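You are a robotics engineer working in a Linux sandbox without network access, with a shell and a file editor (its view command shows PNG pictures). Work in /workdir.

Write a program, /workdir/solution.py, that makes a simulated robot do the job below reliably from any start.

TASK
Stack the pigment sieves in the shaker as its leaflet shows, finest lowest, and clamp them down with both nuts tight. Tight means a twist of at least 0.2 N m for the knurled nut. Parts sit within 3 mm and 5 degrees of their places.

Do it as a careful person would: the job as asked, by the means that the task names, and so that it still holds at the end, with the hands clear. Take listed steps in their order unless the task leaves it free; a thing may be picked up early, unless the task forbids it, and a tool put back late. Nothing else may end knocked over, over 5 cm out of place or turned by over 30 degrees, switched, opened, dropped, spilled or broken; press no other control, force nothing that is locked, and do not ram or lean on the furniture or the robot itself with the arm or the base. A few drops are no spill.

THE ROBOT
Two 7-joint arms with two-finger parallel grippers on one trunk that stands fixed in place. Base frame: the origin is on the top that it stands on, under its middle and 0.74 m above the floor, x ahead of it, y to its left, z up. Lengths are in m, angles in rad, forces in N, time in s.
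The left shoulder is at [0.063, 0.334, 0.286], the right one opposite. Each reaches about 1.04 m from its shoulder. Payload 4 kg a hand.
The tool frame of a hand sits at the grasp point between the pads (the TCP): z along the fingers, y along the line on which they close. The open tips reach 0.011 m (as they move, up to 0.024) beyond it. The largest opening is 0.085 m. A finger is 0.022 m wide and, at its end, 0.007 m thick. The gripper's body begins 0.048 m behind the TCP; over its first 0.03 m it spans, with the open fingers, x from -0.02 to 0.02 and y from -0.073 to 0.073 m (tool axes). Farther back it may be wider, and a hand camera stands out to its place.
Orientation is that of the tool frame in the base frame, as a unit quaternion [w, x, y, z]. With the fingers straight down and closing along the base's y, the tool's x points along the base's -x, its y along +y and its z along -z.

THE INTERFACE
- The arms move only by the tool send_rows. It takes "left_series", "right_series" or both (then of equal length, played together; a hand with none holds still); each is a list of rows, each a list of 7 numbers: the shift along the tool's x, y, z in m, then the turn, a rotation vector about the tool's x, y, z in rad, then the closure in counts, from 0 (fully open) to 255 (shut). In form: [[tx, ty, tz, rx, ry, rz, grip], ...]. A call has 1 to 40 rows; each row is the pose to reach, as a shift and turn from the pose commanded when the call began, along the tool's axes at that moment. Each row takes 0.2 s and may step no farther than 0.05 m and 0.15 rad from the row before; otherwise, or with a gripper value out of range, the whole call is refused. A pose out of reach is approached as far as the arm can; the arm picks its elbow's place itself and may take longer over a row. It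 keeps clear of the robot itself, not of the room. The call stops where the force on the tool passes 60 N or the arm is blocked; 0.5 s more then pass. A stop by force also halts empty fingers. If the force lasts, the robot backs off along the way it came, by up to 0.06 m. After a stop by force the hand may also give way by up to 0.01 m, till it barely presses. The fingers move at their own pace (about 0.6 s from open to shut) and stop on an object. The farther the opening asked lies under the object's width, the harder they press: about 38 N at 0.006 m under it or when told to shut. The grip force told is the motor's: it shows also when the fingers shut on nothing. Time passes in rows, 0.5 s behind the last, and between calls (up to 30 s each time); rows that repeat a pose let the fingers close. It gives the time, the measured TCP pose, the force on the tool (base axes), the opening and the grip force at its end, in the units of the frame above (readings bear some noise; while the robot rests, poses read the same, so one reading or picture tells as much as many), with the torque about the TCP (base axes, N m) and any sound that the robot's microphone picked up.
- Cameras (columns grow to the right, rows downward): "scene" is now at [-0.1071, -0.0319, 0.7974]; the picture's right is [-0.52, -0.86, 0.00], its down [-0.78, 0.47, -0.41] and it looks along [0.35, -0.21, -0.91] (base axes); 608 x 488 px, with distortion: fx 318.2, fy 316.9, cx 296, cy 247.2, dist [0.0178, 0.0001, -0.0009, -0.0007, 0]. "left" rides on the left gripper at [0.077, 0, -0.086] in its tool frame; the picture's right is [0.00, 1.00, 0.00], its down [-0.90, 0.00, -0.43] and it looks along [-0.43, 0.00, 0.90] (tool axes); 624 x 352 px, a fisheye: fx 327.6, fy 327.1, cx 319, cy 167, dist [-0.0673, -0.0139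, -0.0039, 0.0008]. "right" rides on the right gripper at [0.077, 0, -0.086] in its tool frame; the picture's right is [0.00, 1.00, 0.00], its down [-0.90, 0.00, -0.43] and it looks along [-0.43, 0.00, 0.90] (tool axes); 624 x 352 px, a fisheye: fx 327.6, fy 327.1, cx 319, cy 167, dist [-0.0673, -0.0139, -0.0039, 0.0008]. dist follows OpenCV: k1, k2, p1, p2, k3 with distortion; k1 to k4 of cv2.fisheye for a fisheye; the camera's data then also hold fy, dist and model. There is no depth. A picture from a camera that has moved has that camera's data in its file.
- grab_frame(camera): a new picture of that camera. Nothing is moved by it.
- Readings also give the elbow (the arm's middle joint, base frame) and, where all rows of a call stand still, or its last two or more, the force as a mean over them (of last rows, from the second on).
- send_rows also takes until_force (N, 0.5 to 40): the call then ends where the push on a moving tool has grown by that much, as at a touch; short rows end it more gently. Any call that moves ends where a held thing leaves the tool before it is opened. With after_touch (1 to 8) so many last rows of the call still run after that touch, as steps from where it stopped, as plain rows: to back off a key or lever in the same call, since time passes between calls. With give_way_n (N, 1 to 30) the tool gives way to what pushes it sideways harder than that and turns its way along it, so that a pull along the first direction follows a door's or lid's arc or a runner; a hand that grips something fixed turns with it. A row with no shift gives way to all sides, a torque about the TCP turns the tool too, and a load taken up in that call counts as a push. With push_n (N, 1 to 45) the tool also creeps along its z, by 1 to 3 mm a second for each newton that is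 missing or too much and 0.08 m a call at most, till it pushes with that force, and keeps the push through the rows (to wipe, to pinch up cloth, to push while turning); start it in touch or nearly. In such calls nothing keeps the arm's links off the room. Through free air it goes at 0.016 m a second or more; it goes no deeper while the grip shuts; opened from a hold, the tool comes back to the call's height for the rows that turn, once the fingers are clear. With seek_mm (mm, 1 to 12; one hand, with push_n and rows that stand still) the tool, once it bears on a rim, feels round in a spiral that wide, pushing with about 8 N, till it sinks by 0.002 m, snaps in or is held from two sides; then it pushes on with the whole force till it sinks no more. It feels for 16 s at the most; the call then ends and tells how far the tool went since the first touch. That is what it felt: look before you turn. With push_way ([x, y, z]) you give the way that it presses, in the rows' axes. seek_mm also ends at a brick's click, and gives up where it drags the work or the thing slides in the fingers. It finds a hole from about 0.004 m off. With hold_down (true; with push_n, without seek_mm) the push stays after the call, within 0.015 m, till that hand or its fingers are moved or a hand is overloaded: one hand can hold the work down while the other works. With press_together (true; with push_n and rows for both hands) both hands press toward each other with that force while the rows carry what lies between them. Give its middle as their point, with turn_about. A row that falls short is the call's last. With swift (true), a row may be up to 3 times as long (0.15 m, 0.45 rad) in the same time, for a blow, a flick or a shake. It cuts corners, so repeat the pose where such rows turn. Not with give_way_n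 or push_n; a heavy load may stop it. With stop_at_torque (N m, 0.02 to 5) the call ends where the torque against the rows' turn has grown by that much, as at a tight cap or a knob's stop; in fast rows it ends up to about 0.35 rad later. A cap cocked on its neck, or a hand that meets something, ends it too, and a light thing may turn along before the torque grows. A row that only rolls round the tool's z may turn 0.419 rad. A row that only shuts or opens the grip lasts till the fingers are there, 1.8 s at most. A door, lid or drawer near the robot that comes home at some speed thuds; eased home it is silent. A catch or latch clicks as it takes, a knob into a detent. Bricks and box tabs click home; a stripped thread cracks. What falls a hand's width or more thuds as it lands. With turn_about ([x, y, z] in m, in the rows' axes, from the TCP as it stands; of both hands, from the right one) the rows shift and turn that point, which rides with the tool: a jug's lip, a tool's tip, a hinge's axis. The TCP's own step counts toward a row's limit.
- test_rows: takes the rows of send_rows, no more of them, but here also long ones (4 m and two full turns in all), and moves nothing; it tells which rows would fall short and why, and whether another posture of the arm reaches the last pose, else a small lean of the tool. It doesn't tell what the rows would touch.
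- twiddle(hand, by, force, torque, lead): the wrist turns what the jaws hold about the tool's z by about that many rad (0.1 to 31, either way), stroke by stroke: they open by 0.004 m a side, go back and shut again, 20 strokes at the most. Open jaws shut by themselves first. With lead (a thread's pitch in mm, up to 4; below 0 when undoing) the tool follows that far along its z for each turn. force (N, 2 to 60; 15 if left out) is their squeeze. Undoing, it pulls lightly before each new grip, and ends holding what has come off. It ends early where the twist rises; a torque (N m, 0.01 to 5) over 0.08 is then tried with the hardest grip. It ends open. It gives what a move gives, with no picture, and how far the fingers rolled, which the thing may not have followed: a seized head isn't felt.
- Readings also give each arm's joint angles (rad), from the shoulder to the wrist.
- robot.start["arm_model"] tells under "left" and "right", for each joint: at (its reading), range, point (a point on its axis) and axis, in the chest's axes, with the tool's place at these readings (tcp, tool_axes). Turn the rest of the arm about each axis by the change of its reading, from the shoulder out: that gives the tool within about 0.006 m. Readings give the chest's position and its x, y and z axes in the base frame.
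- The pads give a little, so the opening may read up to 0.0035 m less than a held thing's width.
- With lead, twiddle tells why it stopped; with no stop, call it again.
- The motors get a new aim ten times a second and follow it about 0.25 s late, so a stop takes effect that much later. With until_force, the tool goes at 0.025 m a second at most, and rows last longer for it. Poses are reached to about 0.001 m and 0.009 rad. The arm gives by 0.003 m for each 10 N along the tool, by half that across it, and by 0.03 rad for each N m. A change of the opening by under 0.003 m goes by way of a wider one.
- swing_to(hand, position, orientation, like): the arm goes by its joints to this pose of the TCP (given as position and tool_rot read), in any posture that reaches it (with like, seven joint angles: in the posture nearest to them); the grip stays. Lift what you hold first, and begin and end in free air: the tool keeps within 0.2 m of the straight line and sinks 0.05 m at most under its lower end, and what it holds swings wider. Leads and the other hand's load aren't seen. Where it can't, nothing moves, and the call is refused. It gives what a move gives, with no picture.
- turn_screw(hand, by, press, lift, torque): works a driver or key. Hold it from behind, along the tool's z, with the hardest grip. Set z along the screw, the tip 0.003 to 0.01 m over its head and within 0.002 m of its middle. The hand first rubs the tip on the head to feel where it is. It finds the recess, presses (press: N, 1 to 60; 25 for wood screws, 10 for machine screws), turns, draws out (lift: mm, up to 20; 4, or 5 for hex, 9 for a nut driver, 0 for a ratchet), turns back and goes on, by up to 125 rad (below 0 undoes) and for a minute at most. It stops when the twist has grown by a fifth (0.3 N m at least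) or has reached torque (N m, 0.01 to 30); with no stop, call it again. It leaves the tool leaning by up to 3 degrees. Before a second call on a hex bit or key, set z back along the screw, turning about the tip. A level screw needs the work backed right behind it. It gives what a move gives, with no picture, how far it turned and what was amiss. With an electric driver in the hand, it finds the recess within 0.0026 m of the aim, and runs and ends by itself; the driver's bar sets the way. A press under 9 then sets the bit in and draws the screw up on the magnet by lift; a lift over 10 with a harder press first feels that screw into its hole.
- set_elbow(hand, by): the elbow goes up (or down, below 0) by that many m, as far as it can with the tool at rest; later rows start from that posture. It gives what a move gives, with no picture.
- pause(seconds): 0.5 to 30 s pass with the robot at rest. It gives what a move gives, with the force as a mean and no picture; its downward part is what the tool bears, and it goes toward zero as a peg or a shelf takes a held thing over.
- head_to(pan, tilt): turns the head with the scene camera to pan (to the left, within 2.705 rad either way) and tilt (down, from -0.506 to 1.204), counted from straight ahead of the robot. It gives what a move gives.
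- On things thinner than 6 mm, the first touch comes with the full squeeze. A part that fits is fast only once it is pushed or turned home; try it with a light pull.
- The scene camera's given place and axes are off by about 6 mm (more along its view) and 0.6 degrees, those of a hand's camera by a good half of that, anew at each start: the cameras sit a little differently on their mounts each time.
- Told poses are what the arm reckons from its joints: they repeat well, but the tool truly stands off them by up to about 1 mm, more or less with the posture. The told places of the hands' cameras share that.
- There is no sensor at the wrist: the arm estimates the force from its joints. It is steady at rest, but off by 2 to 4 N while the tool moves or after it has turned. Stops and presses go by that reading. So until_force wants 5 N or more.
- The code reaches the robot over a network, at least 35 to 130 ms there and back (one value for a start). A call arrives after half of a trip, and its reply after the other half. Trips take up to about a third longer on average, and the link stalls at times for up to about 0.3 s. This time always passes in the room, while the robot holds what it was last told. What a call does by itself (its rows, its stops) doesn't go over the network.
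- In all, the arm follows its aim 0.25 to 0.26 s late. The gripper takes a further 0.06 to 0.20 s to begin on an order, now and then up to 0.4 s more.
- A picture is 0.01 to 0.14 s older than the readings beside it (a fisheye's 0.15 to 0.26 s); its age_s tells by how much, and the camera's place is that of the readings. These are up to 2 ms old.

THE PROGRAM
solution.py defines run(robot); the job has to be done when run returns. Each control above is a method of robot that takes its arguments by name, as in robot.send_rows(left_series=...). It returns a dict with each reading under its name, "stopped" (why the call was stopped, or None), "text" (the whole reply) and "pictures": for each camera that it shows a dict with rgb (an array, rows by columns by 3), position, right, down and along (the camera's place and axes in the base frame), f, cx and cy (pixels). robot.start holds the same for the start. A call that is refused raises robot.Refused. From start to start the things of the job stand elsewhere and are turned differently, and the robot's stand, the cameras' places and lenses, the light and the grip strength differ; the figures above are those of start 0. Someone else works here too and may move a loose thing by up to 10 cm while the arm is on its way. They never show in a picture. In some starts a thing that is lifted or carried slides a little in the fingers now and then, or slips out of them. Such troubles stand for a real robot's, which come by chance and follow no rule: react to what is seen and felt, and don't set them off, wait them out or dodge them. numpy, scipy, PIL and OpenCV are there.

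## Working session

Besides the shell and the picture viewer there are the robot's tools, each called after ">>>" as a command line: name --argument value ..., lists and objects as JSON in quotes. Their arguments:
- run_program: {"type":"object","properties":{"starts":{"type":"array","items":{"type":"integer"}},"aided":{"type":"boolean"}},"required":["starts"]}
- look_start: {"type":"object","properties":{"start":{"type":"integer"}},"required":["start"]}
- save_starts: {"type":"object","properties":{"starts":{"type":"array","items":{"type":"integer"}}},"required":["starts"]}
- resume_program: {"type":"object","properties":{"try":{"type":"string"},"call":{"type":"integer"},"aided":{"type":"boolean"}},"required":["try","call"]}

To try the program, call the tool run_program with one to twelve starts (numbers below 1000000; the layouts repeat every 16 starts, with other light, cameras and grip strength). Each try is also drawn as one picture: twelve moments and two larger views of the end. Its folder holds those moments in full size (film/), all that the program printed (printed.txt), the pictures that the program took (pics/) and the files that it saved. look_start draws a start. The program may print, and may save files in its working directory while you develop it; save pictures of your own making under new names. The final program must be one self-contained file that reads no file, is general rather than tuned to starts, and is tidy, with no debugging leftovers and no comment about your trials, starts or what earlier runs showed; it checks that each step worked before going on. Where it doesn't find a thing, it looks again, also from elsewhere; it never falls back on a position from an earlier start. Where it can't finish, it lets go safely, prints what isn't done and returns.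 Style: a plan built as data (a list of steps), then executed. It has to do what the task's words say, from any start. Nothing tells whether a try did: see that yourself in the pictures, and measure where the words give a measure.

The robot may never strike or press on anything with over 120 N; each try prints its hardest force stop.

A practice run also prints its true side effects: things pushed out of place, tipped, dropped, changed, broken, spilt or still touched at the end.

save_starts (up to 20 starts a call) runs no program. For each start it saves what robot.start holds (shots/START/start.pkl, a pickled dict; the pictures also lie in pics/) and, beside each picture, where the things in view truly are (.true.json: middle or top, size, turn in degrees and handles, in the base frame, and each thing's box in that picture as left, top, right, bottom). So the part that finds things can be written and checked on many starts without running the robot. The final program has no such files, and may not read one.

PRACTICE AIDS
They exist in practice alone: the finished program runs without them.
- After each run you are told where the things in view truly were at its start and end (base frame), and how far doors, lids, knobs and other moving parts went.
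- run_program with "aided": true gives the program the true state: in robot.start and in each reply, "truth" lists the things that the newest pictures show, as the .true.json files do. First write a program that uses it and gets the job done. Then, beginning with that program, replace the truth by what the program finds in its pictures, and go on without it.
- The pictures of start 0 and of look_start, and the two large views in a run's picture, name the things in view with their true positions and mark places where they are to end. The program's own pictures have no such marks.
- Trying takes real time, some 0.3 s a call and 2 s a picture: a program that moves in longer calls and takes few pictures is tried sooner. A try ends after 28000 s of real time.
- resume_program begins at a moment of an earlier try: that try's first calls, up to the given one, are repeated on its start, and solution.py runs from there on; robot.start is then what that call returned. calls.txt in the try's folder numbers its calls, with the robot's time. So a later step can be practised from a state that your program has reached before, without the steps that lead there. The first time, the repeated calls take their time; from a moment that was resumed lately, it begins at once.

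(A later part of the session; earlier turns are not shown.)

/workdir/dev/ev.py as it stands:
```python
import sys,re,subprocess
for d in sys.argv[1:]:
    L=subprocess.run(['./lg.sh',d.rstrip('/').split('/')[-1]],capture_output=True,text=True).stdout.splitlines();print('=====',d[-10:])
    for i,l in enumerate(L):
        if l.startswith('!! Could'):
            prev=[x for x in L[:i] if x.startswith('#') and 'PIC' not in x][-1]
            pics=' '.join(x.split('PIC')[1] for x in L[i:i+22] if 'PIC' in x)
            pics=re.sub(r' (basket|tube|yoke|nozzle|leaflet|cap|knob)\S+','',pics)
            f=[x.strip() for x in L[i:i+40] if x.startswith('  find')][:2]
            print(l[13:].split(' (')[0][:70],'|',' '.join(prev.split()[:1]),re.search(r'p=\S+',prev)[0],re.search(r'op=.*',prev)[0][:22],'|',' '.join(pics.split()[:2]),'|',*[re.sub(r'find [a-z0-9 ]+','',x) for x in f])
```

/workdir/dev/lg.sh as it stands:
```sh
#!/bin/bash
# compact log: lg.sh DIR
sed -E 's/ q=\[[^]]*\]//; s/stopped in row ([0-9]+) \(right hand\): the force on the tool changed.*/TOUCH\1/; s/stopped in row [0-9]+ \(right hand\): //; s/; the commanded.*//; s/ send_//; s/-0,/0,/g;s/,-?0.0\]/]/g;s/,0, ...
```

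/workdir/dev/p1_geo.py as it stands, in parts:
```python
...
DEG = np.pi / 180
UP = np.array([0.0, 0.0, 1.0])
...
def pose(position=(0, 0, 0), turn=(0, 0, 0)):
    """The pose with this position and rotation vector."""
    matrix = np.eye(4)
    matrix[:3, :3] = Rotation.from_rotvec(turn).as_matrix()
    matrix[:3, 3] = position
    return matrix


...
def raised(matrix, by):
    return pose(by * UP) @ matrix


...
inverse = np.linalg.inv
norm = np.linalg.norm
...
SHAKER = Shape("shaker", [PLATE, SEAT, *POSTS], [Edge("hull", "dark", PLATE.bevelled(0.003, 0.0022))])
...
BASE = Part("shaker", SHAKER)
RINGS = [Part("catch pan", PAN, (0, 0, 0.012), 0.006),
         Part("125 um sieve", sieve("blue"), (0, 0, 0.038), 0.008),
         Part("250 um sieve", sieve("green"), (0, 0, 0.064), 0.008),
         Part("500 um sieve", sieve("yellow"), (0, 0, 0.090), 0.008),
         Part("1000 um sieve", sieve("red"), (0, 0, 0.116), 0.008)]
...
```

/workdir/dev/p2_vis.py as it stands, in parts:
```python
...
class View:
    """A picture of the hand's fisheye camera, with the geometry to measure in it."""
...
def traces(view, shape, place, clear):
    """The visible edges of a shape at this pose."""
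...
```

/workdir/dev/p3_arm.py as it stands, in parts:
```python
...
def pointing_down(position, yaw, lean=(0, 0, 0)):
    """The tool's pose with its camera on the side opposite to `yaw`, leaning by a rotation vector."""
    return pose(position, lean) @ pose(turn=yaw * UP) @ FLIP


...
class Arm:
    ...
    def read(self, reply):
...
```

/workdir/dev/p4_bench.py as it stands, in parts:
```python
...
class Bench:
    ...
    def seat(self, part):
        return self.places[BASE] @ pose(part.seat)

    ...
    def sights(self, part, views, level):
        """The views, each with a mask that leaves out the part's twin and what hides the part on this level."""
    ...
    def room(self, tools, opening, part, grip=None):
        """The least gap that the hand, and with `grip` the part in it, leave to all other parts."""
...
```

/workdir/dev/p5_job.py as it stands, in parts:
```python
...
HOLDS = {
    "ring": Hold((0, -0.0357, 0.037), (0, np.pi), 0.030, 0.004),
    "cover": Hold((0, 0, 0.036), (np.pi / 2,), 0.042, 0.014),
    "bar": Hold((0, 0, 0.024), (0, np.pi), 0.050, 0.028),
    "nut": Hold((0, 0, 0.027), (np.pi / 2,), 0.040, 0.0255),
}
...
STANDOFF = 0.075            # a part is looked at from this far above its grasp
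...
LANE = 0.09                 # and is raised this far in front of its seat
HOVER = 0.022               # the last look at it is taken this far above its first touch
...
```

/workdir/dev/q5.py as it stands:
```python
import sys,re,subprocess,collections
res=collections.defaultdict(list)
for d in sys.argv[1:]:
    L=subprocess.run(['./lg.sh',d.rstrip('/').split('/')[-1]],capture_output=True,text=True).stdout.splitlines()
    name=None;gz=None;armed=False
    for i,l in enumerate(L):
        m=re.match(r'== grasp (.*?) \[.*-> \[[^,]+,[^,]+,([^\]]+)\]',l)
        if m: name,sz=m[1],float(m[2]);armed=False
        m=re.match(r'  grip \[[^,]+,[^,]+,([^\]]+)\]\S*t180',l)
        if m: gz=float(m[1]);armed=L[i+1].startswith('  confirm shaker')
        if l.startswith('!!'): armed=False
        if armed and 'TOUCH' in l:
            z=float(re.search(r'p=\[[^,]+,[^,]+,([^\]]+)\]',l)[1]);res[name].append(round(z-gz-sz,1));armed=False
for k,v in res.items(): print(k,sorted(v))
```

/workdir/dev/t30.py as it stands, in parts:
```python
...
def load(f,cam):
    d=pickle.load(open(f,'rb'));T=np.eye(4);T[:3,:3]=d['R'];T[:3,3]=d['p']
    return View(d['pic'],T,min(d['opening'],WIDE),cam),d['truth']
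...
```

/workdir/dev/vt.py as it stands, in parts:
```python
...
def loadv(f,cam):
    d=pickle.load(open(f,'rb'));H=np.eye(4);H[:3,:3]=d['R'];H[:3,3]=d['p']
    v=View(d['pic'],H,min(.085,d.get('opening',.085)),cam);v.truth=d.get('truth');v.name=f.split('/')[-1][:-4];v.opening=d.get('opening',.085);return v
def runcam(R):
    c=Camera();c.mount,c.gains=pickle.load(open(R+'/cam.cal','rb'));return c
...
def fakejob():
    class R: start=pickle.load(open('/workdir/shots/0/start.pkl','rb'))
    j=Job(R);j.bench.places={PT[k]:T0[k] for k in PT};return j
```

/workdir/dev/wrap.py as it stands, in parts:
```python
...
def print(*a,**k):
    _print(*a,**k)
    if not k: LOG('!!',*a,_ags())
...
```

>>> run_program --starts '[34,44,45,46,47,48,50,51,52,53]' --aided true

```text
start 34: the program ran to its end; ended at 1182 s after 390 calls; force stops 0; side effects: none; picture: runs/027_start34/film.png
truly, at the start (base frame, m): catch pan middle [0.206, -0.085, 0.026], turned 90.0 degrees; test sieve middle [0.321, -0.575, 0.026], turned 112.0 degrees; test sieve middle [0.261, -0.19, 0.026], turned 77.0 degrees; test sieve middle [0.241, -0.475, 0.026], turned 103.0 degrees; test sieve middle [0.336, -0.09, 0.026], turned 68.0 degrees; sieve cover middle [0.201, -0.575, 0.026], turned 90.0 degrees; clamp bar middle [0.416, -0.33, 0.023], turned 90.0 degrees; knurled nut middle [0.391, -0.474, 0.017], turned -90.0 degrees; knurled nut middle [0.391, -0.186, 0.017], turned -90.0 degrees; painting t-shirt middle [0.312, -0.774, 0.038], its own corners (two of the hem, then the upper outer ends) [[0.32, -0.854, 0.006], [0.308, -0.782, 0.005], [0.41, -0.725, 0.005], [0.236, -0.829, 0.005]], the middle of its top edge [0.336, -0.687, 0.012], 20% lying open;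 basket middle [0.321, -0.778, 0.035], turned 0.0 degrees; sieve board middle [0.301, -0.33, 0.01], turned 90.0 degrees; sieve shaker base middle [0.271, -0.33, 0.094], turned 90.0 degrees; empty paint tube middle [0.211, 0.098, 0.045], turned 90.0 degrees
truly, at the end (base frame, m): catch pan middle [0.271, -0.33, 0.037], turned 90.0 degrees; test sieve middle [0.272, -0.33, 0.063], turned 91.0 degrees; test sieve middle [0.271, -0.33, 0.089], turned 90.0 degrees; test sieve middle [0.271, -0.33, 0.115], turned 89.0 degrees; test sieve middle [0.271, -0.331, 0.141], turned 88.0 degrees; sieve cover middle [0.272, -0.331, 0.168], turned 94.0 degrees; clamp bar middle [0.272, -0.331, 0.165], turned 90.0 degrees; knurled nut middle [0.271, -0.39, 0.176], turned 22.0 degrees; knurled nut middle [0.271, -0.27, 0.177], turned -62.0 degrees; sieve shaker base middle [0.271, -0.33, 0.094], turned 90.0 degrees; sieve board middle [0.301, -0.33, 0.01], turned 90.0 degrees; brass nozzle middle [0.211, 0.158, 0.029], turned 90.0 degrees; brass screw cap middle [0.206, 0.44, 0.008], turned -90.0 degrees; palm knob middle [0.211, 0.51, 0.012], turned -90.0 degrees; leaflet middle [-0.114, -0.297, 0.133], turned 85.0 degrees
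Could not fit the cover: it slipped out of the fingers.
The sieves are stacked and clamped.

start 44: the program ran to its end; ended at 1010 s after 345 calls; force stops 0; side effects: none; picture: runs/027_start44/film.png
truly, at the start (base frame, m): catch pan middle [0.206, -0.085, 0.026], turned 90.0 degrees; test sieve middle [0.321, -0.575, 0.026], turned 112.0 degrees; test sieve middle [0.261, -0.19, 0.026], turned 77.0 degrees; test sieve middle [0.241, -0.475, 0.026], turned 103.0 degrees; test sieve middle [0.336, -0.09, 0.026], turned 68.0 degrees; sieve cover middle [0.201, -0.575, 0.026], turned 90.0 degrees; clamp bar middle [0.416, -0.33, 0.023], turned 90.0 degrees; knurled nut middle [0.391, -0.474, 0.017], turned -90.0 degrees; knurled nut middle [0.391, -0.186, 0.017], turned -90.0 degrees; painting t-shirt middle [0.312, -0.774, 0.038], its own corners (two of the hem, then the upper outer ends) [[0.32, -0.854, 0.006], [0.309, -0.782, 0.005], [0.41, -0.725, 0.005], [0.236, -0.829, 0.005]], the middle of its top edge [0.336, -0.686, 0.012], 20% lying open; basket middle [0.321, -0.778, 0.035], turned 0.0 degrees; sieve shaker base middle [0.271, -0.33, 0.094], turned 90.0 degrees; empty paint tube middle [0.211, 0.098, 0.045], turned 90.0 degrees; sieve board middle [0.301, -0.33, 0.01], turned 90.0 degrees
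truly, at the end (base frame, m): catch pan middle [0.271, -0.33, 0.037], turned 89.0 degrees; test sieve middle [0.272, -0.33, 0.063], turned 90.0 degrees; test sieve middle [0.272, -0.33, 0.089], turned 91.0 degrees; test sieve middle [0.272, -0.33, 0.115], turned 90.0 degrees; test sieve middle [0.271, -0.33, 0.141], turned 90.0 degrees; sieve cover middle [0.272, -0.33, 0.168], turned 89.0 degrees; clamp bar middle [0.272, -0.331, 0.165], turned 90.0 degrees; knurled nut middle [0.271, -0.39, 0.176], turned 21.0 degrees; knurled nut middle [0.271, -0.27, 0.177], turned -61.0 degrees; sieve shaker base middle [0.271, -0.33, 0.094], turned 90.0 degrees; sieve board middle [0.301, -0.33, 0.01], turned 90.0 degrees; brass nozzle middle [0.211, 0.158, 0.029], turned 90.0 degrees; brass screw cap middle [0.206, 0.44, 0.008], turned -90.0 degrees; palm knob middle [0.211, 0.51, 0.012], turned -90.0 degrees
The sieves are stacked and clamped.

start 45: the program ran to its end; ended at 1038 s after 385 calls; force stops 0; side effects: none; picture: runs/027_start45/film.png
truly, at the start (base frame, m): catch pan middle [0.206, -0.085, 0.026], turned 90.0 degrees; test sieve middle [0.321, -0.575, 0.026], turned 112.0 degrees; test sieve middle [0.261, -0.19, 0.026], turned 77.0 degrees; test sieve middle [0.241, -0.475, 0.026], turned 103.0 degrees; test sieve middle [0.336, -0.09, 0.026], turned 68.0 degrees; sieve cover middle [0.201, -0.575, 0.026], turned 90.0 degrees; clamp bar middle [0.416, -0.33, 0.023], turned 90.0 degrees; knurled nut middle [0.391, -0.474, 0.017], turned -90.0 degrees; knurled nut middle [0.391, -0.186, 0.017], turned -90.0 degrees; sieve shaker base middle [0.271, -0.33, 0.094], turned 90.0 degrees; sieve board middle [0.301, -0.33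, 0.01], turned 90.0 degrees; painting t-shirt middle [0.312, -0.774, 0.038], its own corners (two of the hem, then the upper outer ends) [[0.32, -0.854, 0.006], [0.308, -0.782, 0.005], [0.41, -0.725, 0.005], [0.236, -0.829, 0.005]], the middle of its top edge [0.336, -0.687, 0.012], 20% lying open; empty paint tube middle [0.211, 0.098, 0.045], turned 90.0 degrees; basket middle [0.321, -0.778, 0.035], turned 0.0 degrees; brass nozzle middle [0.211, 0.158, 0.029], turned 90.0 degrees
truly, at the end (base frame, m): catch pan middle [0.27, -0.33, 0.037], turned 135.0 degrees; test sieve middle [0.27, -0.33, 0.063], turned 90.0 degrees; test sieve middle [0.27, -0.33, 0.089], turned 90.0 degrees; test sieve middle [0.27, -0.33, 0.115], turned 89.0 degrees; test sieve middle [0.27, -0.331, 0.141], turned 89.0 degrees; sieve cover middle [0.271, -0.33, 0.168], turned 89.0 degrees; clamp bar middle [0.271, -0.331, 0.165], turned 88.0 degrees; knurled nut middle [0.269, -0.39, 0.176], turned 34.0 degrees; knurled nut middle [0.272, -0.27, 0.177], turned -62.0 degrees; sieve shaker base middle [0.27, -0.33, 0.094], turned 89.0 degrees; sieve board middle [0.301, -0.33, 0.01], turned 90.0 degrees; brass nozzle middle [0.211, 0.158, 0.029], turned 90.0 degrees; brass screw cap middle [0.206, 0.44, 0.008], turned -90.0 degrees; palm knob middle [0.211, 0.51, 0.012], turned -90.0 degrees
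Could not screw on the first nut: it slipped out of the fingers.
The sieves are stacked and clamped.

start 46: the program ran to its end; ended at 1017 s after 374 calls; force stops 0; side effects: none; picture: runs/027_start46/film.png
truly, at the start (base frame, m): catch pan middle [0.206, -0.085, 0.026], turned 90.0 degrees; test sieve middle [0.321, -0.575, 0.026], turned 112.0 degrees; test sieve middle [0.261, -0.19, 0.026], turned 77.0 degrees; test sieve middle [0.241, -0.475, 0.026], turned 103.0 degrees; test sieve middle [0.336, -0.09, 0.026], turned 68.0 degrees; sieve cover middle [0.201, -0.575, 0.026], turned 90.0 degrees; clamp bar middle [0.416, -0.33, 0.023], turned 90.0 degrees; knurled nut middle [0.391, -0.474, 0.017], turned -90.0 degrees; knurled nut middle [0.391, -0.186, 0.017], turned -90.0 degrees; painting t-shirt middle [0.312, -0.774, 0.038], its own corners (two of the hem, then the upper outer ends) [[0.32, -0.854, 0.006], [0.309, -0.782, 0.005], [0.41, -0.725, 0.005], [0.236, -0.829, 0.005]], the middle of its top edge [0.336, -0.686, 0.012], 20% lying open; basket middle [0.321, -0.778, 0.035], turned 0.0 degrees; sieve shaker base middle [0.271, -0.33, 0.094], turned 90.0 degrees; sieve board middle [0.301, -0.33, 0.01], turned 90.0 degrees; empty paint tube middle [0.211, 0.098, 0.045], turned 90.0 degrees
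truly, at the end (base frame, m): catch pan middle [0.271, -0.33, 0.037], turned 89.0 degrees; test sieve middle [0.271, -0.331, 0.063], turned 60.0 degrees; test sieve middle [0.271, -0.331, 0.089], turned 88.0 degrees; test sieve middle [0.271, -0.331, 0.115], turned 90.0 degrees; test sieve middle [0.271, -0.332, 0.141], turned 89.0 degrees; sieve cover middle [0.271, -0.331, 0.168], turned 89.0 degrees; clamp bar middle [0.272, -0.331, 0.165], turned 89.0 degrees; knurled nut middle [0.27, -0.39, 0.176], turned 33.0 degrees; knurled nut middle [0.272, -0.27, 0.177], turned -61.0 degrees; sieve shaker base middle [0.271, -0.33, 0.094], turned 89.0 degrees; sieve board middle [0.301, -0.33, 0.01], turned 90.0 degrees; brass nozzle middle [0.211, 0.158, 0.029], turned 90.0 degrees; brass screw cap middle [0.206, 0.44, 0.008], turned -90.0 degrees; leaflet middle [-0.102, -0.335, 0.133], turned 91.0 degrees; palm knob middle [0.211, 0.51, 0.012], turned -90.0 degrees
Could not fit the 125 um sieve: the fingers missed the 125 um sieve.
The sieves are stacked and clamped.

start 47: the program ran to its end; ended at 1101 s after 403 calls; force stops 0; side effects: none; picture: runs/027_start47/film.png
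truly, at the start (base frame, m): catch pan middle [0.206, -0.085, 0.026], turned 90.0 degrees; test sieve middle [0.321, -0.575, 0.026], turned 112.0 degrees; test sieve middle [0.261, -0.19, 0.026], turned 77.0 degrees; test sieve middle [0.241, -0.475, 0.026], turned 103.0 degrees; test sieve middle [0.336, -0.09, 0.026], turned 68.0 degrees; sieve cover middle [0.201, -0.575, 0.026], turned 90.0 degrees; clamp bar middle [0.416, -0.33, 0.023], turned 90.0 degrees; knurled nut middle [0.391, -0.474, 0.017], turned -90.0 degrees; knurled nut middle [0.391, -0.186, 0.017], turned -90.0 degrees; painting t-shirt middle [0.312, -0.774, 0.038], its own corners (two of the hem, then the upper outer ends) [[0.32, -0.854, 0.006], [0.308, -0.782, 0.005], [0.41, -0.725, 0.005], [0.236, -0.829, 0.005]], the middle of its top edge [0.336, -0.687, 0.012], 20% lying open; basket middle [0.321, -0.778, 0.035], turned 0.0 degrees; sieve shaker base middle [0.271, -0.33, 0.094], turned 90.0 degrees; sieve board middle [0.301, -0.33, 0.01], turned 90.0 degrees; empty paint tube middle [0.211, 0.098, 0.045], turned 90.0 degrees
truly, at the end (base frame, m): catch pan middle [0.272, -0.33, 0.037], turned 89.0 degrees; test sieve middle [0.272, -0.331, 0.063], turned 57.0 degrees; test sieve middle [0.272, -0.331, 0.089], turned 89.0 degrees; test sieve middle [0.272, -0.331, 0.115], turned 89.0 degrees; test sieve middle [0.273, -0.331, 0.141], turned 88.0 degrees; sieve cover middle [0.273, -0.332, 0.168], turned 84.0 degrees; clamp bar middle [0.272, -0.331, 0.165], turned 89.0 degrees; knurled nut middle [0.271, -0.39, 0.176], turned 27.0 degrees; knurled nut middle [0.272, -0.27, 0.177], turned -62.0 degrees; sieve shaker base middle [0.271, -0.33, 0.094], turned 89.0 degrees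; sieve board middle [0.301, -0.33, 0.01], turned 90.0 degrees; brass nozzle middle [0.211, 0.158, 0.029], turned 90.0 degrees; brass screw cap middle [0.206, 0.44, 0.008], turned -90.0 degrees; palm knob middle [0.211, 0.51, 0.012], turned -90.0 degrees
Could not fit the 125 um sieve: the 125 um sieve does not sit right in the fingers.
Could not fit the 250 um sieve: it slipped out of the fingers.
The sieves are stacked and clamped.

start 48: the program ran to its end; ended at 1182 s after 370 calls; force stops 0; side effects: none; picture: runs/027_start48/film.png
truly, at the start (base frame, m): catch pan middle [0.206, -0.085, 0.026], turned 90.0 degrees; test sieve middle [0.321, -0.575, 0.026], turned 112.0 degrees; test sieve middle [0.261, -0.19, 0.026], turned 77.0 degrees; test sieve middle [0.241, -0.475, 0.026], turned 103.0 degrees; test sieve middle [0.336, -0.09, 0.026], turned 68.0 degrees; sieve cover middle [0.201, -0.575, 0.026], turned 90.0 degrees; clamp bar middle [0.416, -0.33, 0.023], turned 90.0 degrees; knurled nut middle [0.391, -0.474, 0.017], turned -90.0 degrees; knurled nut middle [0.391, -0.186, 0.017], turned -90.0 degrees; sieve shaker base middle [0.271, -0.33, 0.094], turned 90.0 degrees; sieve board middle [0.301, -0.33, 0.01], turned 90.0 degrees; painting t-shirt middle [0.312, -0.774, 0.038], its own corners (two of the hem, then the upper outer ends) [[0.32, -0.854, 0.006], [0.308, -0.782, 0.005], [0.41, -0.725, 0.005], [0.236, -0.829, 0.005]], the middle of its top edge [0.336, -0.687, 0.012], 20% lying open; empty paint tube middle [0.211, 0.098, 0.045], turned 90.0 degrees
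truly, at the end (base frame, m): catch pan middle [0.271, -0.33, 0.037], turned 90.0 degrees; test sieve middle [0.271, -0.33, 0.063], turned 90.0 degrees; test sieve middle [0.271, -0.331, 0.089], turned 90.0 degrees; test sieve middle [0.271, -0.33, 0.115], turned 90.0 degrees; test sieve middle [0.271, -0.331, 0.141], turned 89.0 degrees; sieve cover middle [0.271, -0.332, 0.168], turned 89.0 degrees; clamp bar middle [0.272, -0.331, 0.165], turned 90.0 degrees; knurled nut middle [0.271, -0.39, 0.176], turned 47.0 degrees; knurled nut middle [0.271, -0.27, 0.177], turned -60.0 degrees; sieve shaker base middle [0.271, -0.33, 0.094], turned 90.0 degrees; sieve board middle [0.301, -0.33, 0.01], turned 90.0 degrees; brass nozzle middle [0.211, 0.158, 0.029], turned 90.0 degrees; brass screw cap middle [0.206, 0.44, 0.008], turned -90.0 degrees; palm knob middle [0.211, 0.51, 0.012], turned -90.0 degrees
The sieves are stacked and clamped.

start 50: the program ran to its end; ended at 993 s after 365 calls; force stops 0; side effects: none; picture: runs/027_start50/film.png
truly, at the start (base frame, m): catch pan middle [0.206, -0.085, 0.026], turned 90.0 degrees; test sieve middle [0.321, -0.575, 0.026], turned 112.0 degrees; test sieve middle [0.261, -0.19, 0.026], turned 77.0 degrees; test sieve middle [0.241, -0.475, 0.026], turned 103.0 degrees; test sieve middle [0.336, -0.09, 0.026], turned 68.0 degrees; sieve cover middle [0.201, -0.575, 0.026], turned 90.0 degrees; clamp bar middle [0.416, -0.33, 0.023], turned 90.0 degrees; knurled nut middle [0.391, -0.474, 0.017], turned -90.0 degrees; knurled nut middle [0.391, -0.186, 0.017], turned -90.0 degrees; painting t-shirt middle [0.312, -0.774, 0.038], its own corners (two of the hem, then the upper outer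 ends) [[0.32, -0.854, 0.006], [0.308, -0.782, 0.005], [0.41, -0.725, 0.005], [0.236, -0.829, 0.005]], the middle of its top edge [0.336, -0.687, 0.012], 20% lying open; sieve shaker base middle [0.271, -0.33, 0.094], turned 90.0 degrees; sieve board middle [0.301, -0.33, 0.01], turned 90.0 degrees; basket middle [0.321, -0.778, 0.035], turned 0.0 degrees; empty paint tube middle [0.211, 0.098, 0.045], turned 90.0 degrees
truly, at the end (base frame, m): catch pan middle [0.272, -0.33, 0.037], turned 90.0 degrees; test sieve middle [0.272, -0.33, 0.063], turned 92.0 degrees; test sieve middle [0.272, -0.331, 0.089], turned 90.0 degrees; test sieve middle [0.272, -0.331, 0.115], turned 88.0 degrees; test sieve middle [0.272, -0.331, 0.141], turned 73.0 degrees; sieve cover middle [0.272, -0.332, 0.168], turned 86.0 degrees; clamp bar middle [0.272, -0.331, 0.165], turned 90.0 degrees; knurled nut middle [0.271, -0.39, 0.176], turned 64.0 degrees; knurled nut middle [0.272, -0.27, 0.177], turned -62.0 degrees; sieve shaker base middle [0.271, -0.33, 0.094], turned 90.0 degrees; sieve board middle [0.301, -0.33, 0.01], turned 90.0 degrees; brass nozzle middle [0.211, 0.158, 0.029], turned 90.0 degrees; brass screw cap middle [0.206, 0.44, 0.008], turned -90.0 degrees; palm knob middle [0.211, 0.51, 0.012], turned -90.0 degrees; leaflet middle [-0.114, -0.297, 0.133], turned 85.0 degrees
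Could not fit the 1000 um sieve: it slipped out of the fingers.
The sieves are stacked and clamped.

start 51: the program ran to its end; ended at 1021 s after 369 calls; force stops 0; side effects: none; picture: runs/027_start51/film.png
truly, at the start (base frame, m): catch pan middle [0.206, -0.085, 0.026], turned 90.0 degrees; test sieve middle [0.321, -0.575, 0.026], turned 112.0 degrees; test sieve middle [0.261, -0.19, 0.026], turned 77.0 degrees; test sieve middle [0.241, -0.475, 0.026], turned 103.0 degrees; test sieve middle [0.336, -0.09, 0.026], turned 68.0 degrees; sieve cover middle [0.201, -0.575, 0.026], turned 90.0 degrees; clamp bar middle [0.416, -0.33, 0.023], turned 90.0 degrees; knurled nut middle [0.391, -0.474, 0.017], turned -90.0 degrees; knurled nut middle [0.391, -0.186, 0.017], turned -90.0 degrees; painting t-shirt middle [0.312, -0.774, 0.038], its own corners (two of the hem, then the upper outer ends) [[0.32, -0.854, 0.006], [0.308, -0.782, 0.005], [0.41, -0.725, 0.005], [0.236, -0.829, 0.005]], the middle of its top edge [0.336, -0.687, 0.012], 20% lying open; sieve board middle [0.301, -0.33, 0.01], turned 90.0 degrees; basket middle [0.321, -0.778, 0.035], turned 0.0 degrees; sieve shaker base middle [0.271, -0.33, 0.094], turned 90.0 degrees; empty paint tube middle [0.211, 0.098, 0.045], turned 90.0 degrees; brass nozzle middle [0.211, 0.158, 0.029], turned 90.0 degrees
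truly, at the end (base frame, m): catch pan middle [0.272, -0.33, 0.037], turned 90.0 degrees; test sieve middle [0.273, -0.331, 0.063], turned 90.0 degrees; test sieve middle [0.273, -0.332, 0.089], turned 90.0 degrees; test sieve middle [0.273, -0.332, 0.115], turned 90.0 degrees; test sieve middle [0.273, -0.332, 0.141], turned 90.0 degrees; sieve cover middle [0.273, -0.332, 0.168], turned 89.0 degrees; clamp bar middle [0.272, -0.331, 0.165], turned 90.0 degrees; knurled nut middle [0.271, -0.39, 0.176], turned 46.0 degrees; knurled nut middle [0.272, -0.27, 0.177], turned -61.0 degrees; sieve shaker base middle [0.272, -0.33, 0.094], turned 90.0 degrees; sieve board middle [0.301, -0.33, 0.01], turned 90.0 degrees; brass nozzle middle [0.211, 0.158, 0.029], turned 90.0 degrees; brass screw cap middle [0.206, 0.44, 0.008], turned -90.0 degrees; palm knob middle [0.211, 0.51, 0.012], turned -90.0 degrees
Could not fit the 250 um sieve: the fingers missed the 250 um sieve.
The sieves are stacked and clamped.

start 52: the program ran to its end; ended at 1012 s after 344 calls; force stops 0; side effects: none; picture: runs/027_start52/film.png
truly, at the start (base frame, m): catch pan middle [0.206, -0.085, 0.026], turned 90.0 degrees; test sieve middle [0.321, -0.575, 0.026], turned 112.0 degrees; test sieve middle [0.261, -0.19, 0.026], turned 77.0 degrees; test sieve middle [0.241, -0.475, 0.026], turned 103.0 degrees; test sieve middle [0.336, -0.09, 0.026], turned 68.0 degrees; sieve cover middle [0.201, -0.575, 0.026], turned 90.0 degrees; clamp bar middle [0.416, -0.33, 0.023], turned 90.0 degrees; knurled nut middle [0.391, -0.474, 0.017], turned -90.0 degrees; knurled nut middle [0.391, -0.186, 0.017], turned -90.0 degrees; sieve shaker base middle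 [0.271, -0.33, 0.094], turned 90.0 degrees; sieve board middle [0.301, -0.33, 0.01], turned 90.0 degrees; empty paint tube middle [0.211, 0.098, 0.045], turned 90.0 degrees; painting t-shirt middle [0.312, -0.774, 0.038], its own corners (two of the hem, then the upper outer ends) [[0.32, -0.854, 0.006], [0.308, -0.782, 0.005], [0.41, -0.725, 0.005], [0.236, -0.829, 0.005]], the middle of its top edge [0.336, -0.687, 0.012], 20% lying open; basket middle [0.321, -0.778, 0.035], turned 0.0 degrees
truly, at the end (base frame, m): catch pan middle [0.272, -0.33, 0.037], turned 89.0 degrees; test sieve middle [0.272, -0.33, 0.063], turned 90.0 degrees; test sieve middle [0.272, -0.33, 0.089], turned 89.0 degrees; test sieve middle [0.272, -0.33, 0.115], turned 89.0 degrees; test sieve middle [0.271, -0.33, 0.141], turned 90.0 degrees; sieve cover middle [0.272, -0.33, 0.168], turned 90.0 degrees; clamp bar middle [0.272, -0.331, 0.165], turned 90.0 degrees; knurled nut middle [0.271, -0.39, 0.176], turned 34.0 degrees; knurled nut middle [0.271, -0.27, 0.177], turned -61.0 degrees; sieve shaker base middle [0.271, -0.33, 0.094], turned 90.0 degrees; sieve board middle [0.301, -0.33, 0.01], turned 90.0 degrees; brass nozzle middle [0.211, 0.158, 0.029], turned 90.0 degrees; brass screw cap middle [0.206, 0.44, 0.008], turned -90.0 degrees; palm knob middle [0.211, 0.51, 0.012], turned -90.0 degrees
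The sieves are stacked and clamped.

start 53: the program ran to its end; ended at 1018 s after 351 calls; force stops 0; side effects: none; picture: runs/027_start53/film.png
truly, at the start (base frame, m): catch pan middle [0.206, -0.085, 0.026], turned 90.0 degrees; test sieve middle [0.321, -0.575, 0.026], turned 112.0 degrees; test sieve middle [0.261, -0.19, 0.026], turned 77.0 degrees; test sieve middle [0.241, -0.475, 0.026], turned 103.0 degrees; test sieve middle [0.336, -0.09, 0.026], turned 68.0 degrees; sieve cover middle [0.201, -0.575, 0.026], turned 90.0 degrees; clamp bar middle [0.416, -0.33, 0.023], turned 90.0 degrees; knurled nut middle [0.391, -0.474, 0.017], turned -90.0 degrees; knurled nut middle [0.391, -0.186, 0.017], turned -90.0 degrees; painting t-shirt middle [0.312, -0.774, 0.038], its own corners (two of the hem, then the upper outer ends) [[0.32, -0.854, 0.006], [0.308, -0.782, 0.005], [0.41, -0.725, 0.005], [0.236, -0.829, 0.005]], the middle of its top edge [0.336, -0.687, 0.012], 20% lying open; basket middle [0.321, -0.778, 0.035], turned 0.0 degrees; sieve shaker base middle [0.271, -0.33, 0.094], turned 90.0 degrees; sieve board middle [0.301, -0.33, 0.01], turned 90.0 degrees; empty paint tube middle [0.211, 0.098, 0.045], turned 90.0 degrees
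truly, at the end (base frame, m): catch pan middle [0.271, -0.33, 0.037], turned 90.0 degrees; test sieve middle [0.271, -0.33, 0.063], turned 89.0 degrees; test sieve middle [0.271, -0.33, 0.089], turned 90.0 degrees; test sieve middle [0.271, -0.331, 0.115], turned 89.0 degrees; test sieve middle [0.271, -0.331, 0.141], turned 89.0 degrees; sieve cover middle [0.272, -0.331, 0.168], turned 89.0 degrees; clamp bar middle [0.271, -0.331, 0.165], turned 90.0 degrees; knurled nut middle [0.27, -0.39, 0.176], turned 44.0 degrees; knurled nut middle [0.271, -0.27, 0.177], turned -61.0 degrees; sieve shaker base middle [0.27, -0.33, 0.094], turned 90.0 degrees; sieve board middle [0.301, -0.33, 0.01], turned 90.0 degrees; brass nozzle middle [0.211, 0.158, 0.029], turned 90.0 degrees; brass screw cap middle [0.206, 0.44, 0.008], turned -90.0 degrees; palm knob middle [0.211, 0.51, 0.012], turned -90.0 degrees
The sieves are stacked and clamped.
```

```bash
cd /workdir/dev; grep -h "## probe" ../runs/027_*/log.txt | cut -c10-80; python3 ev.py ../runs/027_* | cut -c1-230; python3 q5.py ../runs/027_*; cat tw.py | head -20; python3 tw.py ../runs/027_start{34,44,50} ../runs/026_start37 | cut -c1-330
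```

```text
first nut [22.0, 22.0, 22.0] [0.0, 0.06] [(90.0, [0.271, -0.33, 0.094])
second nut [-62.0, -61.0, -62.0] [-0.11, -0.08] [(90.0, [0.271, -0.33, 
first nut [21.0, 21.0, 21.0] [0.03, -0.07] [(90.0, [0.271, -0.33, 0.094
second nut [-61.0, -61.0, -61.0] [-0.13, -0.09] [(90.0, [0.271, -0.33, 
first nut [36.0, 35.0, 34.0] [0.44, 0.39] [(89.0, [0.27, -0.33, 0.094])
second nut [-62.0, -62.0, -62.0] [-0.1, -0.07] [(89.0, [0.27, -0.33, 0.
first nut [33.0, 33.0, 33.0] [0.2, 0.21] [(89.0, [0.271, -0.33, 0.094])
second nut [-62.0, -61.0, -61.0] [-0.13, -0.1] [(89.0, [0.271, -0.33, 0
first nut [27.0, 27.0, 27.0] [-0.13, -0.11] [(89.0, [0.271, -0.33, 0.09
second nut [-63.0, -63.0, -62.0] [-0.03, -0.04] [(89.0, [0.271, -0.33, 
first nut [47.0, 47.0, 47.0] [0.21, 0.19] [(90.0, [0.271, -0.33, 0.094]
second nut [-61.0, -61.0, -60.0] [-0.08, -0.02] [(90.0, [0.271, -0.33, 
first nut [65.0, 65.0, 65.0] [0.09, 0.02] [(90.0, [0.271, -0.33, 0.094]
second nut [-63.0, -62.0, -62.0] [-0.16, -0.11] [(90.0, [0.271, -0.33, 
first nut [46.0, 46.0, 46.0] [0.56, 0.42] [(90.0, [0.272, -0.33, 0.094]
second nut [-61.0, -61.0, -61.0] [-0.09, -0.1] [(90.0, [0.272, -0.33, 0
first nut [34.0, 34.0, 34.0] [0.31, 0.29] [(90.0, [0.271, -0.33, 0.094]
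second nut [-61.0, -61.0, -61.0] [-0.1, -0.02] [(90.0, [0.271, -0.33, 0
first nut [44.0, 44.0, 44.0] [0.48, 0.5] [(90.0, [0.27, -0.33, 0.094])]
second nut [-61.0, -61.0, -61.0] [-0.07, -0.06] [(90.0, [0.27, -0.33, 0
===== 27_start34
fit the cover: it slipped out of the fingers.  | #142 p=[357.8,-574.9,86.1] op=0.0 g=26  the held  | cover[279,-575,26]y90t0 | [279.1,-575.3,9.0]y0.0t0.0 [1.0]
===== 27_start44
===== 27_start45
screw on the first nut: it slipped out of the fingers.  | #200 p=[361.7,-389.4,85.3] op=0.0 g=33  the held  | nut[373,-422,17]y-106t0 | [373.6,-421.9,9.0]y-0.0t0.0 [0.63, 0.64, 0.76, 0.99]
===== 27_start46
fit the 125 um sieve: the fingers missed the 125 um sieve.  | #54 p=[354.7,-562.3,46.5] op=30.0 g=0   | sieve[326,-497,26]y114t0 | [325.3,-496.7,9.0]y0.1t0.0 [0.95]
===== 27_start47
fit the 125 um sieve: the 125 um sieve does not sit right in the finge | #55 p=[354.0,-561.6,104.3] op=4.5 g=37   | sieve[388,-548,26]y80t0 | [271.0,-329.9,9.0]y89.9t0.0 [0.44, 0.47, 1.0] [387.6,-547.9,9.0]y-0.1t0.0 [0.94]
fit the 250 um sieve: it slipped out of the fingers.  | #113 p=[296.3,-197.5,104.0] op=0.0 g=33   | sieve[290,-191,26]y78t0 | [290.1,-191.1,9.0]y0.2t0.0 [0.92]
===== 27_start48
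===== 27_start50
fit the 1000 um sieve: it slipped out of the fingers.  | #121 p=[386.8,-248.4,103.7] op=0.0 g=34  the held  | sieve[355,-155,26]y74t0 nut[395,-190,17]y-91t0 | [354.2,-154.5,9.0]y-0.3t0.0 [0.96]
===== 27_start51
fit the 250 um sieve: the fingers missed the 250 um sieve.  | #76 p=[296.5,-197.8,46.3] op=29.9 g=0   | sieve[215,-138,26]y75t0 | [215.7,-136.9,9.0]y0.8t0.0 [0.99]
===== 27_start52
===== 27_start53
catch pan [-0.7, -0.6, -0.6, -0.3, -0.3, 0.3, 0.3, 0.4, 0.4, 1.1]
125 um sieve [-0.5, -0.2, -0.2, -0.2, 0.0, 0.1, 0.1, 0.1, 0.3, 0.5]
250 um sieve [-0.7, -0.4, -0.2, -0.1, -0.1, 0.0, 0.2, 0.2, 0.3, 0.6, 5.1]
500 um sieve [-0.1, 0.0, 0.0, 0.1, 0.1, 0.3, 0.4, 0.4, 0.5, 1.1]
1000 um sieve [-0.6, -0.5, -0.3, -0.2, -0.1, -0.1, -0.1, 0.1, 0.2, 0.3]
cover [-2.5, -1.6, -0.9, -0.2, -0.1, -0.1, 0.5, 0.9, 0.9, 1.0]
clamp bar [-0.1, 0.1, 0.1, 0.1, 0.2, 0.3, 0.4, 0.5, 0.6, 2.2]
first nut [-1.2, -0.3, -0.1, 0.3, 0.3, 0.3, 0.5, 0.6, 0.8, 0.9, 0.9]
second nut [-0.3, -0.1, -0.1, 0.1, 0.4, 0.4, 0.5, 0.7, 0.7, 0.8]
import sys,re
for d in sys.argv[1:]:
    out=[];last={};pend=None
    for l in open(d+'/log.txt'):
        if 'PIC' in l:
            for m in re.finditer(r'nut\[2\d\d,(-\d+),(1[78]\d)\]y(-?\d+)t(\d+)',l):
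                k='AB'[int(m[1])>-330]
                if k not in last: out.append(f'({k}0={m[3]})')
                last[k]=m[3]
            if pend: out[-1]+=f'>{last.get(pend)}';pend=None
        if ' twidd ' in l:
            y=float(re.search(r'p=\[\S+?,(\S+?),',l)[1]);a=re.search(r'twidd \[(\S+), \S+, (\S+),',l);r=re.search(r'q=\S+ (\S+) ?(.*)',l);pend='AB'[y>-330]
            out.append(f"{pend}{'' if float(a[2])<.1 else '!'+a[2][2:]+':'}{float(r[1]):.1f}{'' if 'torque asked' in r[2] else '~'+r[2][-8:-4]}")
    print(d[-7:],*out)
start34 (A0=-90) A15.0~>131 A14.7~>10 (B0=-90) B15.0~>130 B14.7~>10 A!15:11.2~>72 A!15:0.9>24 A!4:3.1>22 A!4:3.1>22 A!4:3.1>23 A!3:0.0>23 B!15:6.0>9 B!4:2.6>-62 B!4:0.9>-62 A!3:0.0>23
start44 (A0=-90) A15.0~>131 A14.7~>10 (B0=-91) B15.0~>131 B14.7~>9 A!15:10.5>110 A!4:1.7>21 A!4:0.0>21 B!15:6.1>13 B!4:3.1>-61 B!4:0.8>-61 A!3:0.0>22
start50 (A0=-101) A15.0~>110 A14.7~>-8 (B0=-91) B15.0~>130 B14.7~>8 A!15:9.5>149 A!4:1.7>65 A!4:0.0>65 B!15:5.3>68 B!4:2.0>-62 B!4:0.0>-63 A!3:0.0>65
start37 (A0=-89) A15.0~>132 A14.7~>11 (B0=-90) B15.0~>131 B14.7~>9 A!15:10.1>136 A!4:3.1>65 A!4:3.1>65 A!4:0.0>65 B!15:5.1>41 B!4:2.6>-61 B!4:2.7>-61 B!4:0.8>-61 A!3:0.0>66
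```

```bash
cd /workdir/dev && for r in 46 47 50 45; do ./lg.sh 027_start$r | grep -E "== grasp|front" | tail -n +9 | grep -vE "\]y-?0.0t0.0 \[0.0,(-35.7|0.0)" | cut -c1-150; done; ls /workdir/*.png /workdir/dev/*.png /tmp/*leaf* 2>/dev/null; ls ../runs | head -12; python3 - <<'E'
import json
d=json.load(open('/workdir/shots/0/pics/000_scene.true.json'))
t=d if isinstance(d,list) else d.get('things',d)
for x in t[:2]: print(x)
E
```

```text
  front 125 um sieve [325.3,-496.7,9.0]y113.0t0.0
== grasp 125 um sieve [0.0,0.0]y30.0t0.0 [0.0,-35.7,37.0]y180.0t180.0 -> [270.9,-330.2,47.0]y90.0t0.0
  front 125 um sieve [387.6,-547.9,9.0]y111.9t0.0
  front 250 um sieve [290.1,-191.1,9.0]y78.8t0.0
  front 1000 um sieve [354.2,-154.5,9.0]y74.5t0.0
== grasp 1000 um sieve [0.0,-0.0]y15.0t0.0 [0.0,-35.7,37.0]y-0.0t180.0 -> [270.6,-329.7,125.0]y89.9t0.0
== grasp catch pan [0.0,0.0]y-45.0t0.0 [0.0,-35.7,37.0]y-0.0t180.0 -> [271.5,-330.0,21.0]y90.0t0.0
002_start0
003_start0
004_start0
005_start0
006_start0
007_start0
008_start0
011_start19
011_start25
011_start27
011_start39
011_start42
{'name': 'catch pan', 'centre': [0.206, -0.085, 0.026], 'size': [0.076, 0.076, 0.034], 'yaw': 90.0, 'tilt': 0, 'foot_top_z': [0.009, 0.043], 'box': [239, 252, 270, 282]}
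{'name': 'test sieve', 'centre': [0.321, -0.575, 0.026], 'size': [0.076, 0.076, 0.034], 'yaw': 112.0, 'tilt': 0, 'foot_top_z': [0.009, 0.043], 'box': [366, 144, 393, 170]}
```

```bash
cd /workdir && ls runs/002_start0/pics runs/003_start0/pics runs/004_start0/pics 2>/dev/null | grep png | head -40; ls /tmp/*.png | head -40
```

```text
000_left.png
000_right.png
000_scene.png
003_right.png
004_scene.png
006_right.png
008_right.png
013_right.png
018_right.png
023_right.png
028_right.png
033_right.png
038_right.png
041_right.png
044_right.png
045_scene.png
047_right.png
048_scene.png
050_right.png
051_scene.png
053_right.png
055_right.png
057_right.png
000_left.png
000_right.png
000_scene.png
005_right.png
009_right.png
014_right.png
019_right.png
024_right.png
029_right.png
031_right.png
034_right.png
037_right.png
040_right.png
045_right.png
053_left.png
056_left.png
058_left.png
/tmp/a.png
```

```bash
cd /workdir && python3 - <<'E'
import cv2,glob,numpy as np,json
best=[]
for f in glob.glob('runs/00[2-8]_start0/pics/*.json'):
    if 'true' in f or 'scene' in f: continue
    d=json.load(open(f))
    if 'position' not in d: continue
    v=np.array([-0.112,-0.32,0.133])-d['position'];n=np.linalg.norm(v)
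    best.append((round(float(v@np.array(d['along'])/n),2),round(float(n),2),f))
best=[b for b in sorted(best,key=lambda b:b[1]) if b[0]>.8];print(best[:6])
ims=[cv2.imread(b[2].replace('.json','.png')) for b in best[:2]]
cv2.imwrite('/tmp/a.png',cv2.resize(np.vstack([i[::-1,::-1] for i in ims]),None,fx=1.7,fy=1.7,interpolation=cv2.INTER_CUBIC))
E
```

```text
[(0.82, 0.39, 'runs/003_start0/pics/045_right.json'), (0.94, 0.53, 'runs/004_start0/pics/148_right.json'), (0.98, 0.56, 'runs/003_start0/pics/034_right.json'), (0.82, 0.56, 'runs/004_start0/pics/033_right.json'), (0.91, 0.63, 'runs/003_start0/pics/031_right.json'), (0.81, 0.66, 'runs/003_start0/pics/037_right.json')]
```

View /tmp/a.png

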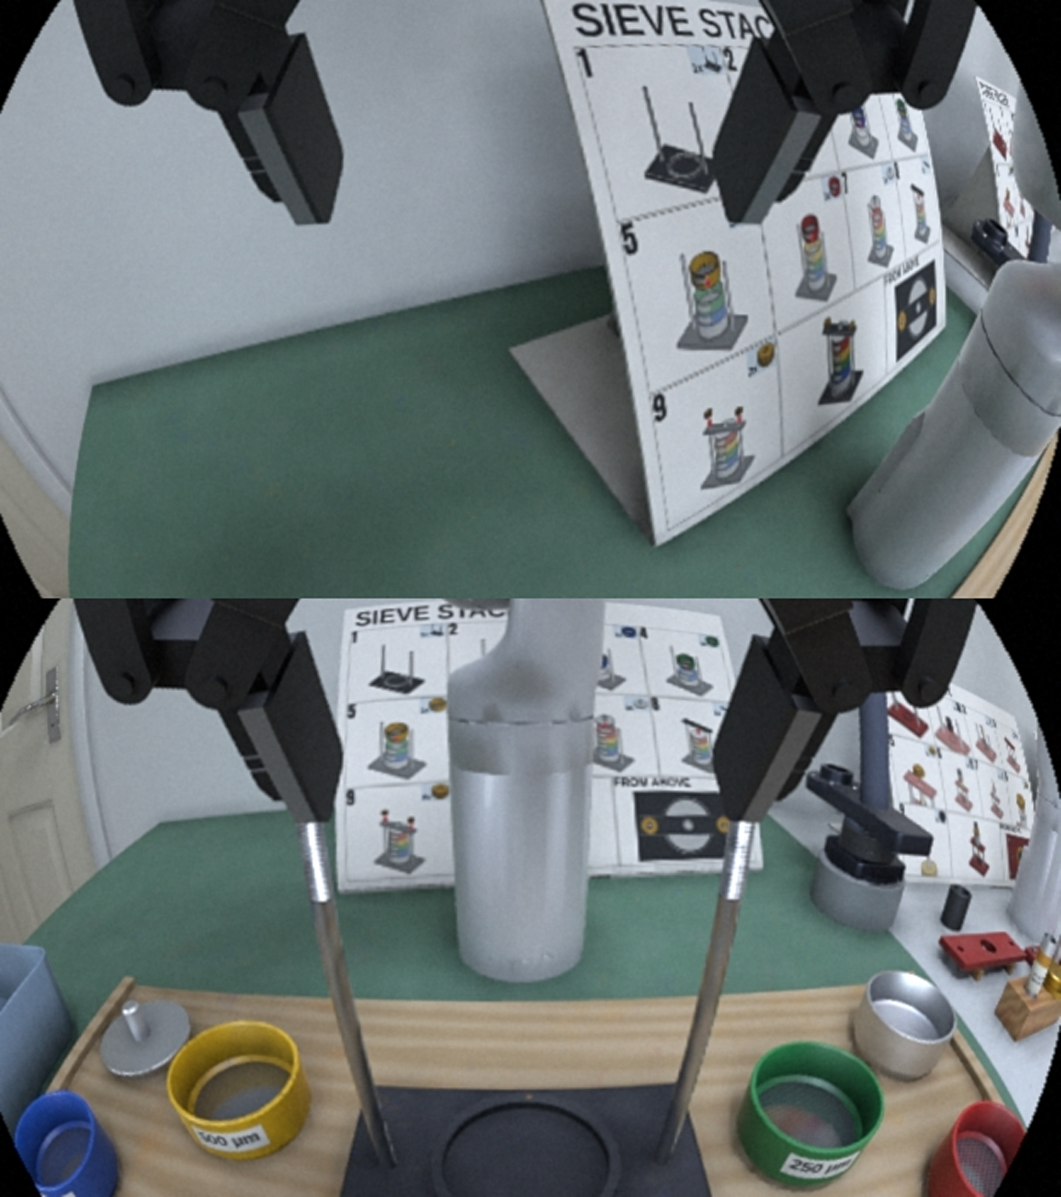

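```bash
cd /workdir/dev && mkdir -p bak4 && cp p*.py bak4/ && cat > t35.py <<'E'
exec(open('vt.py').read())
j=fakejob();b=j.bench;hold=HOLDS['ring']
cam=runcam('../runs/027_start44');v0=loadv(sorted(glob.glob('../runs/027_start44/*.pkl'))[1],cam)
def fake(tool):
    M=tool@inverse(v0.hand);p=dict(v0.picture)
    for k in('right','down','along'): p[k]=M[:3,:3]@np.array(p[k])
    return View(p,tool,.004,cam)
b.places[RINGS[0]]=b.seat(RINGS[0]);b.fitted.add(RINGS[0])
for part in RINGS[1:]:
    for yaw in hold.yaws:
        out=[]
        for a in range(-60,61,15):
            t=pose(turn=a*DEG*UP)@pointing_down(hold.point,yaw);g=b.seat(part)@t
            tools=[raised(g,x) for x in np.linspace(0,STANDOFF,4)]
            h=raised(g,part.entry+HOVER);lane=[pose([x,0,0])@h for x in np.linspace(0,LANE,9)]
            b.places[part]=h@inverse(t);v=fake(h);tr=traces(v,SHAKER,b.places[BASE],b.sights(BASE,[v],.009)[0][1])[0]
            P=tr.points;n=[int((P[:,0]>.075).sum()+(P[:,0]<-.075).sum()),int((abs(P[:,1])>.045).sum())]
            out.append(f"{a}:{'' if all(map(j.arm.reaches,tools)) else 'X'}{b.room(tools,hold.opening,part)*1e3:.0f}/{b.room(lane,.004,part,inverse(t))*1e3:.0f} s{tr.share:.2f}{n}".replace(', ',','))
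        print(part.name[:4],int(yaw),*out)
    b.places[part]=b.seat(part);b.fitted.add(part)
E
python3 t35.py
```

```text
125  0 -60:X-13/5 s0.63[58,81] -45:-11/5 s0.61[50,83] -30:-18/7 s0.58[50,75] -15:-6/7 s0.56[50,70] 0:6/13 s0.51[48,62] 15:-3/15 s0.56[47,74] 30:-10/7 s0.61[53,81] 45:-10/5 s0.60[50,80] 60:-13/5 s0.60[53,78]
125  3 -60:-13/5 s0.60[52,79] -45:-10/5 s0.59[50,78] -30:-10/7 s0.61[53,80] -15:-3/15 s0.57[47,75] 0:6/13 s0.51[49,62] 15:-6/7 s0.57[50,74] 30:-18/7 s0.57[50,75] 45:-11/5 s0.62[51,85] 60:X-13/5 s0.64[59,81]
250  0 -60:X1/11 s0.65[57,85] -45:1/18 s0.60[48,82] -30:3/18 s0.56[48,72] -15:3/18 s0.57[48,74] 0:6/18 s0.54[47,68] 15:6/18 s0.59[49,80] 30:5/18 s0.64[58,81] 45:1/18 s0.61[54,78] 60:1/11 s0.60[53,76]
250  3 -60:1/11 s0.60[53,76] -45:1/18 s0.61[54,78] -30:5/18 s0.62[57,79] -15:6/18 s0.58[49,78] 0:6/18 s0.53[47,67] 15:3/18 s0.57[49,75] 30:3/18 s0.56[48,74] 45:1/18 s0.60[50,82] 60:X1/11 s0.64[58,83]
500  0 -60:X6/15 s0.64[56,83] -45:6/18 s0.60[47,82] -30:6/18 s0.56[48,73] -15:6/18 s0.57[47,77] 0:6/18 s0.56[46,73] 15:6/18 s0.61[53,82] 30:6/18 s0.63[58,79] 45:6/18 s0.62[56,77] 60:6/15 s0.59[54,75]
500  3 -60:6/15 s0.59[53,75] -45:6/18 s0.63[57,77] -30:6/18 s0.64[59,79] -15:6/18 s0.60[52,82] 0:6/18 s0.56[47,73] 15:6/18 s0.56[48,73] 30:6/18 s0.56[47,73] 45:6/18 s0.59[48,81] 60:X6/15 s0.64[56,82]
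1000 0 -60:X6/15 s0.63[53,79] -45:6/18 s0.60[45,79] -30:6/18 s0.54[44,67] -15:6/18 s0.57[44,71] 0:6/18 s0.58[44,73] 15:6/18 s0.63[55,76] 30:6/18 s0.65[61,74] 45:6/18 s0.62[53,72] 60:6/15 s0.60[52,72]
1000 3 -60:6/15 s0.60[52,72] -45:6/18 s0.61[53,72] -30:6/18 s0.65[60,74] -15:6/18 s0.63[55,76] 0:6/18 s0.58[44,75] 15:6/18 s0.55[45,68] 30:6/18 s0.55[44,69] 45:6/18 s0.59[46,78] 60:X6/15 s0.64[53,79]
```

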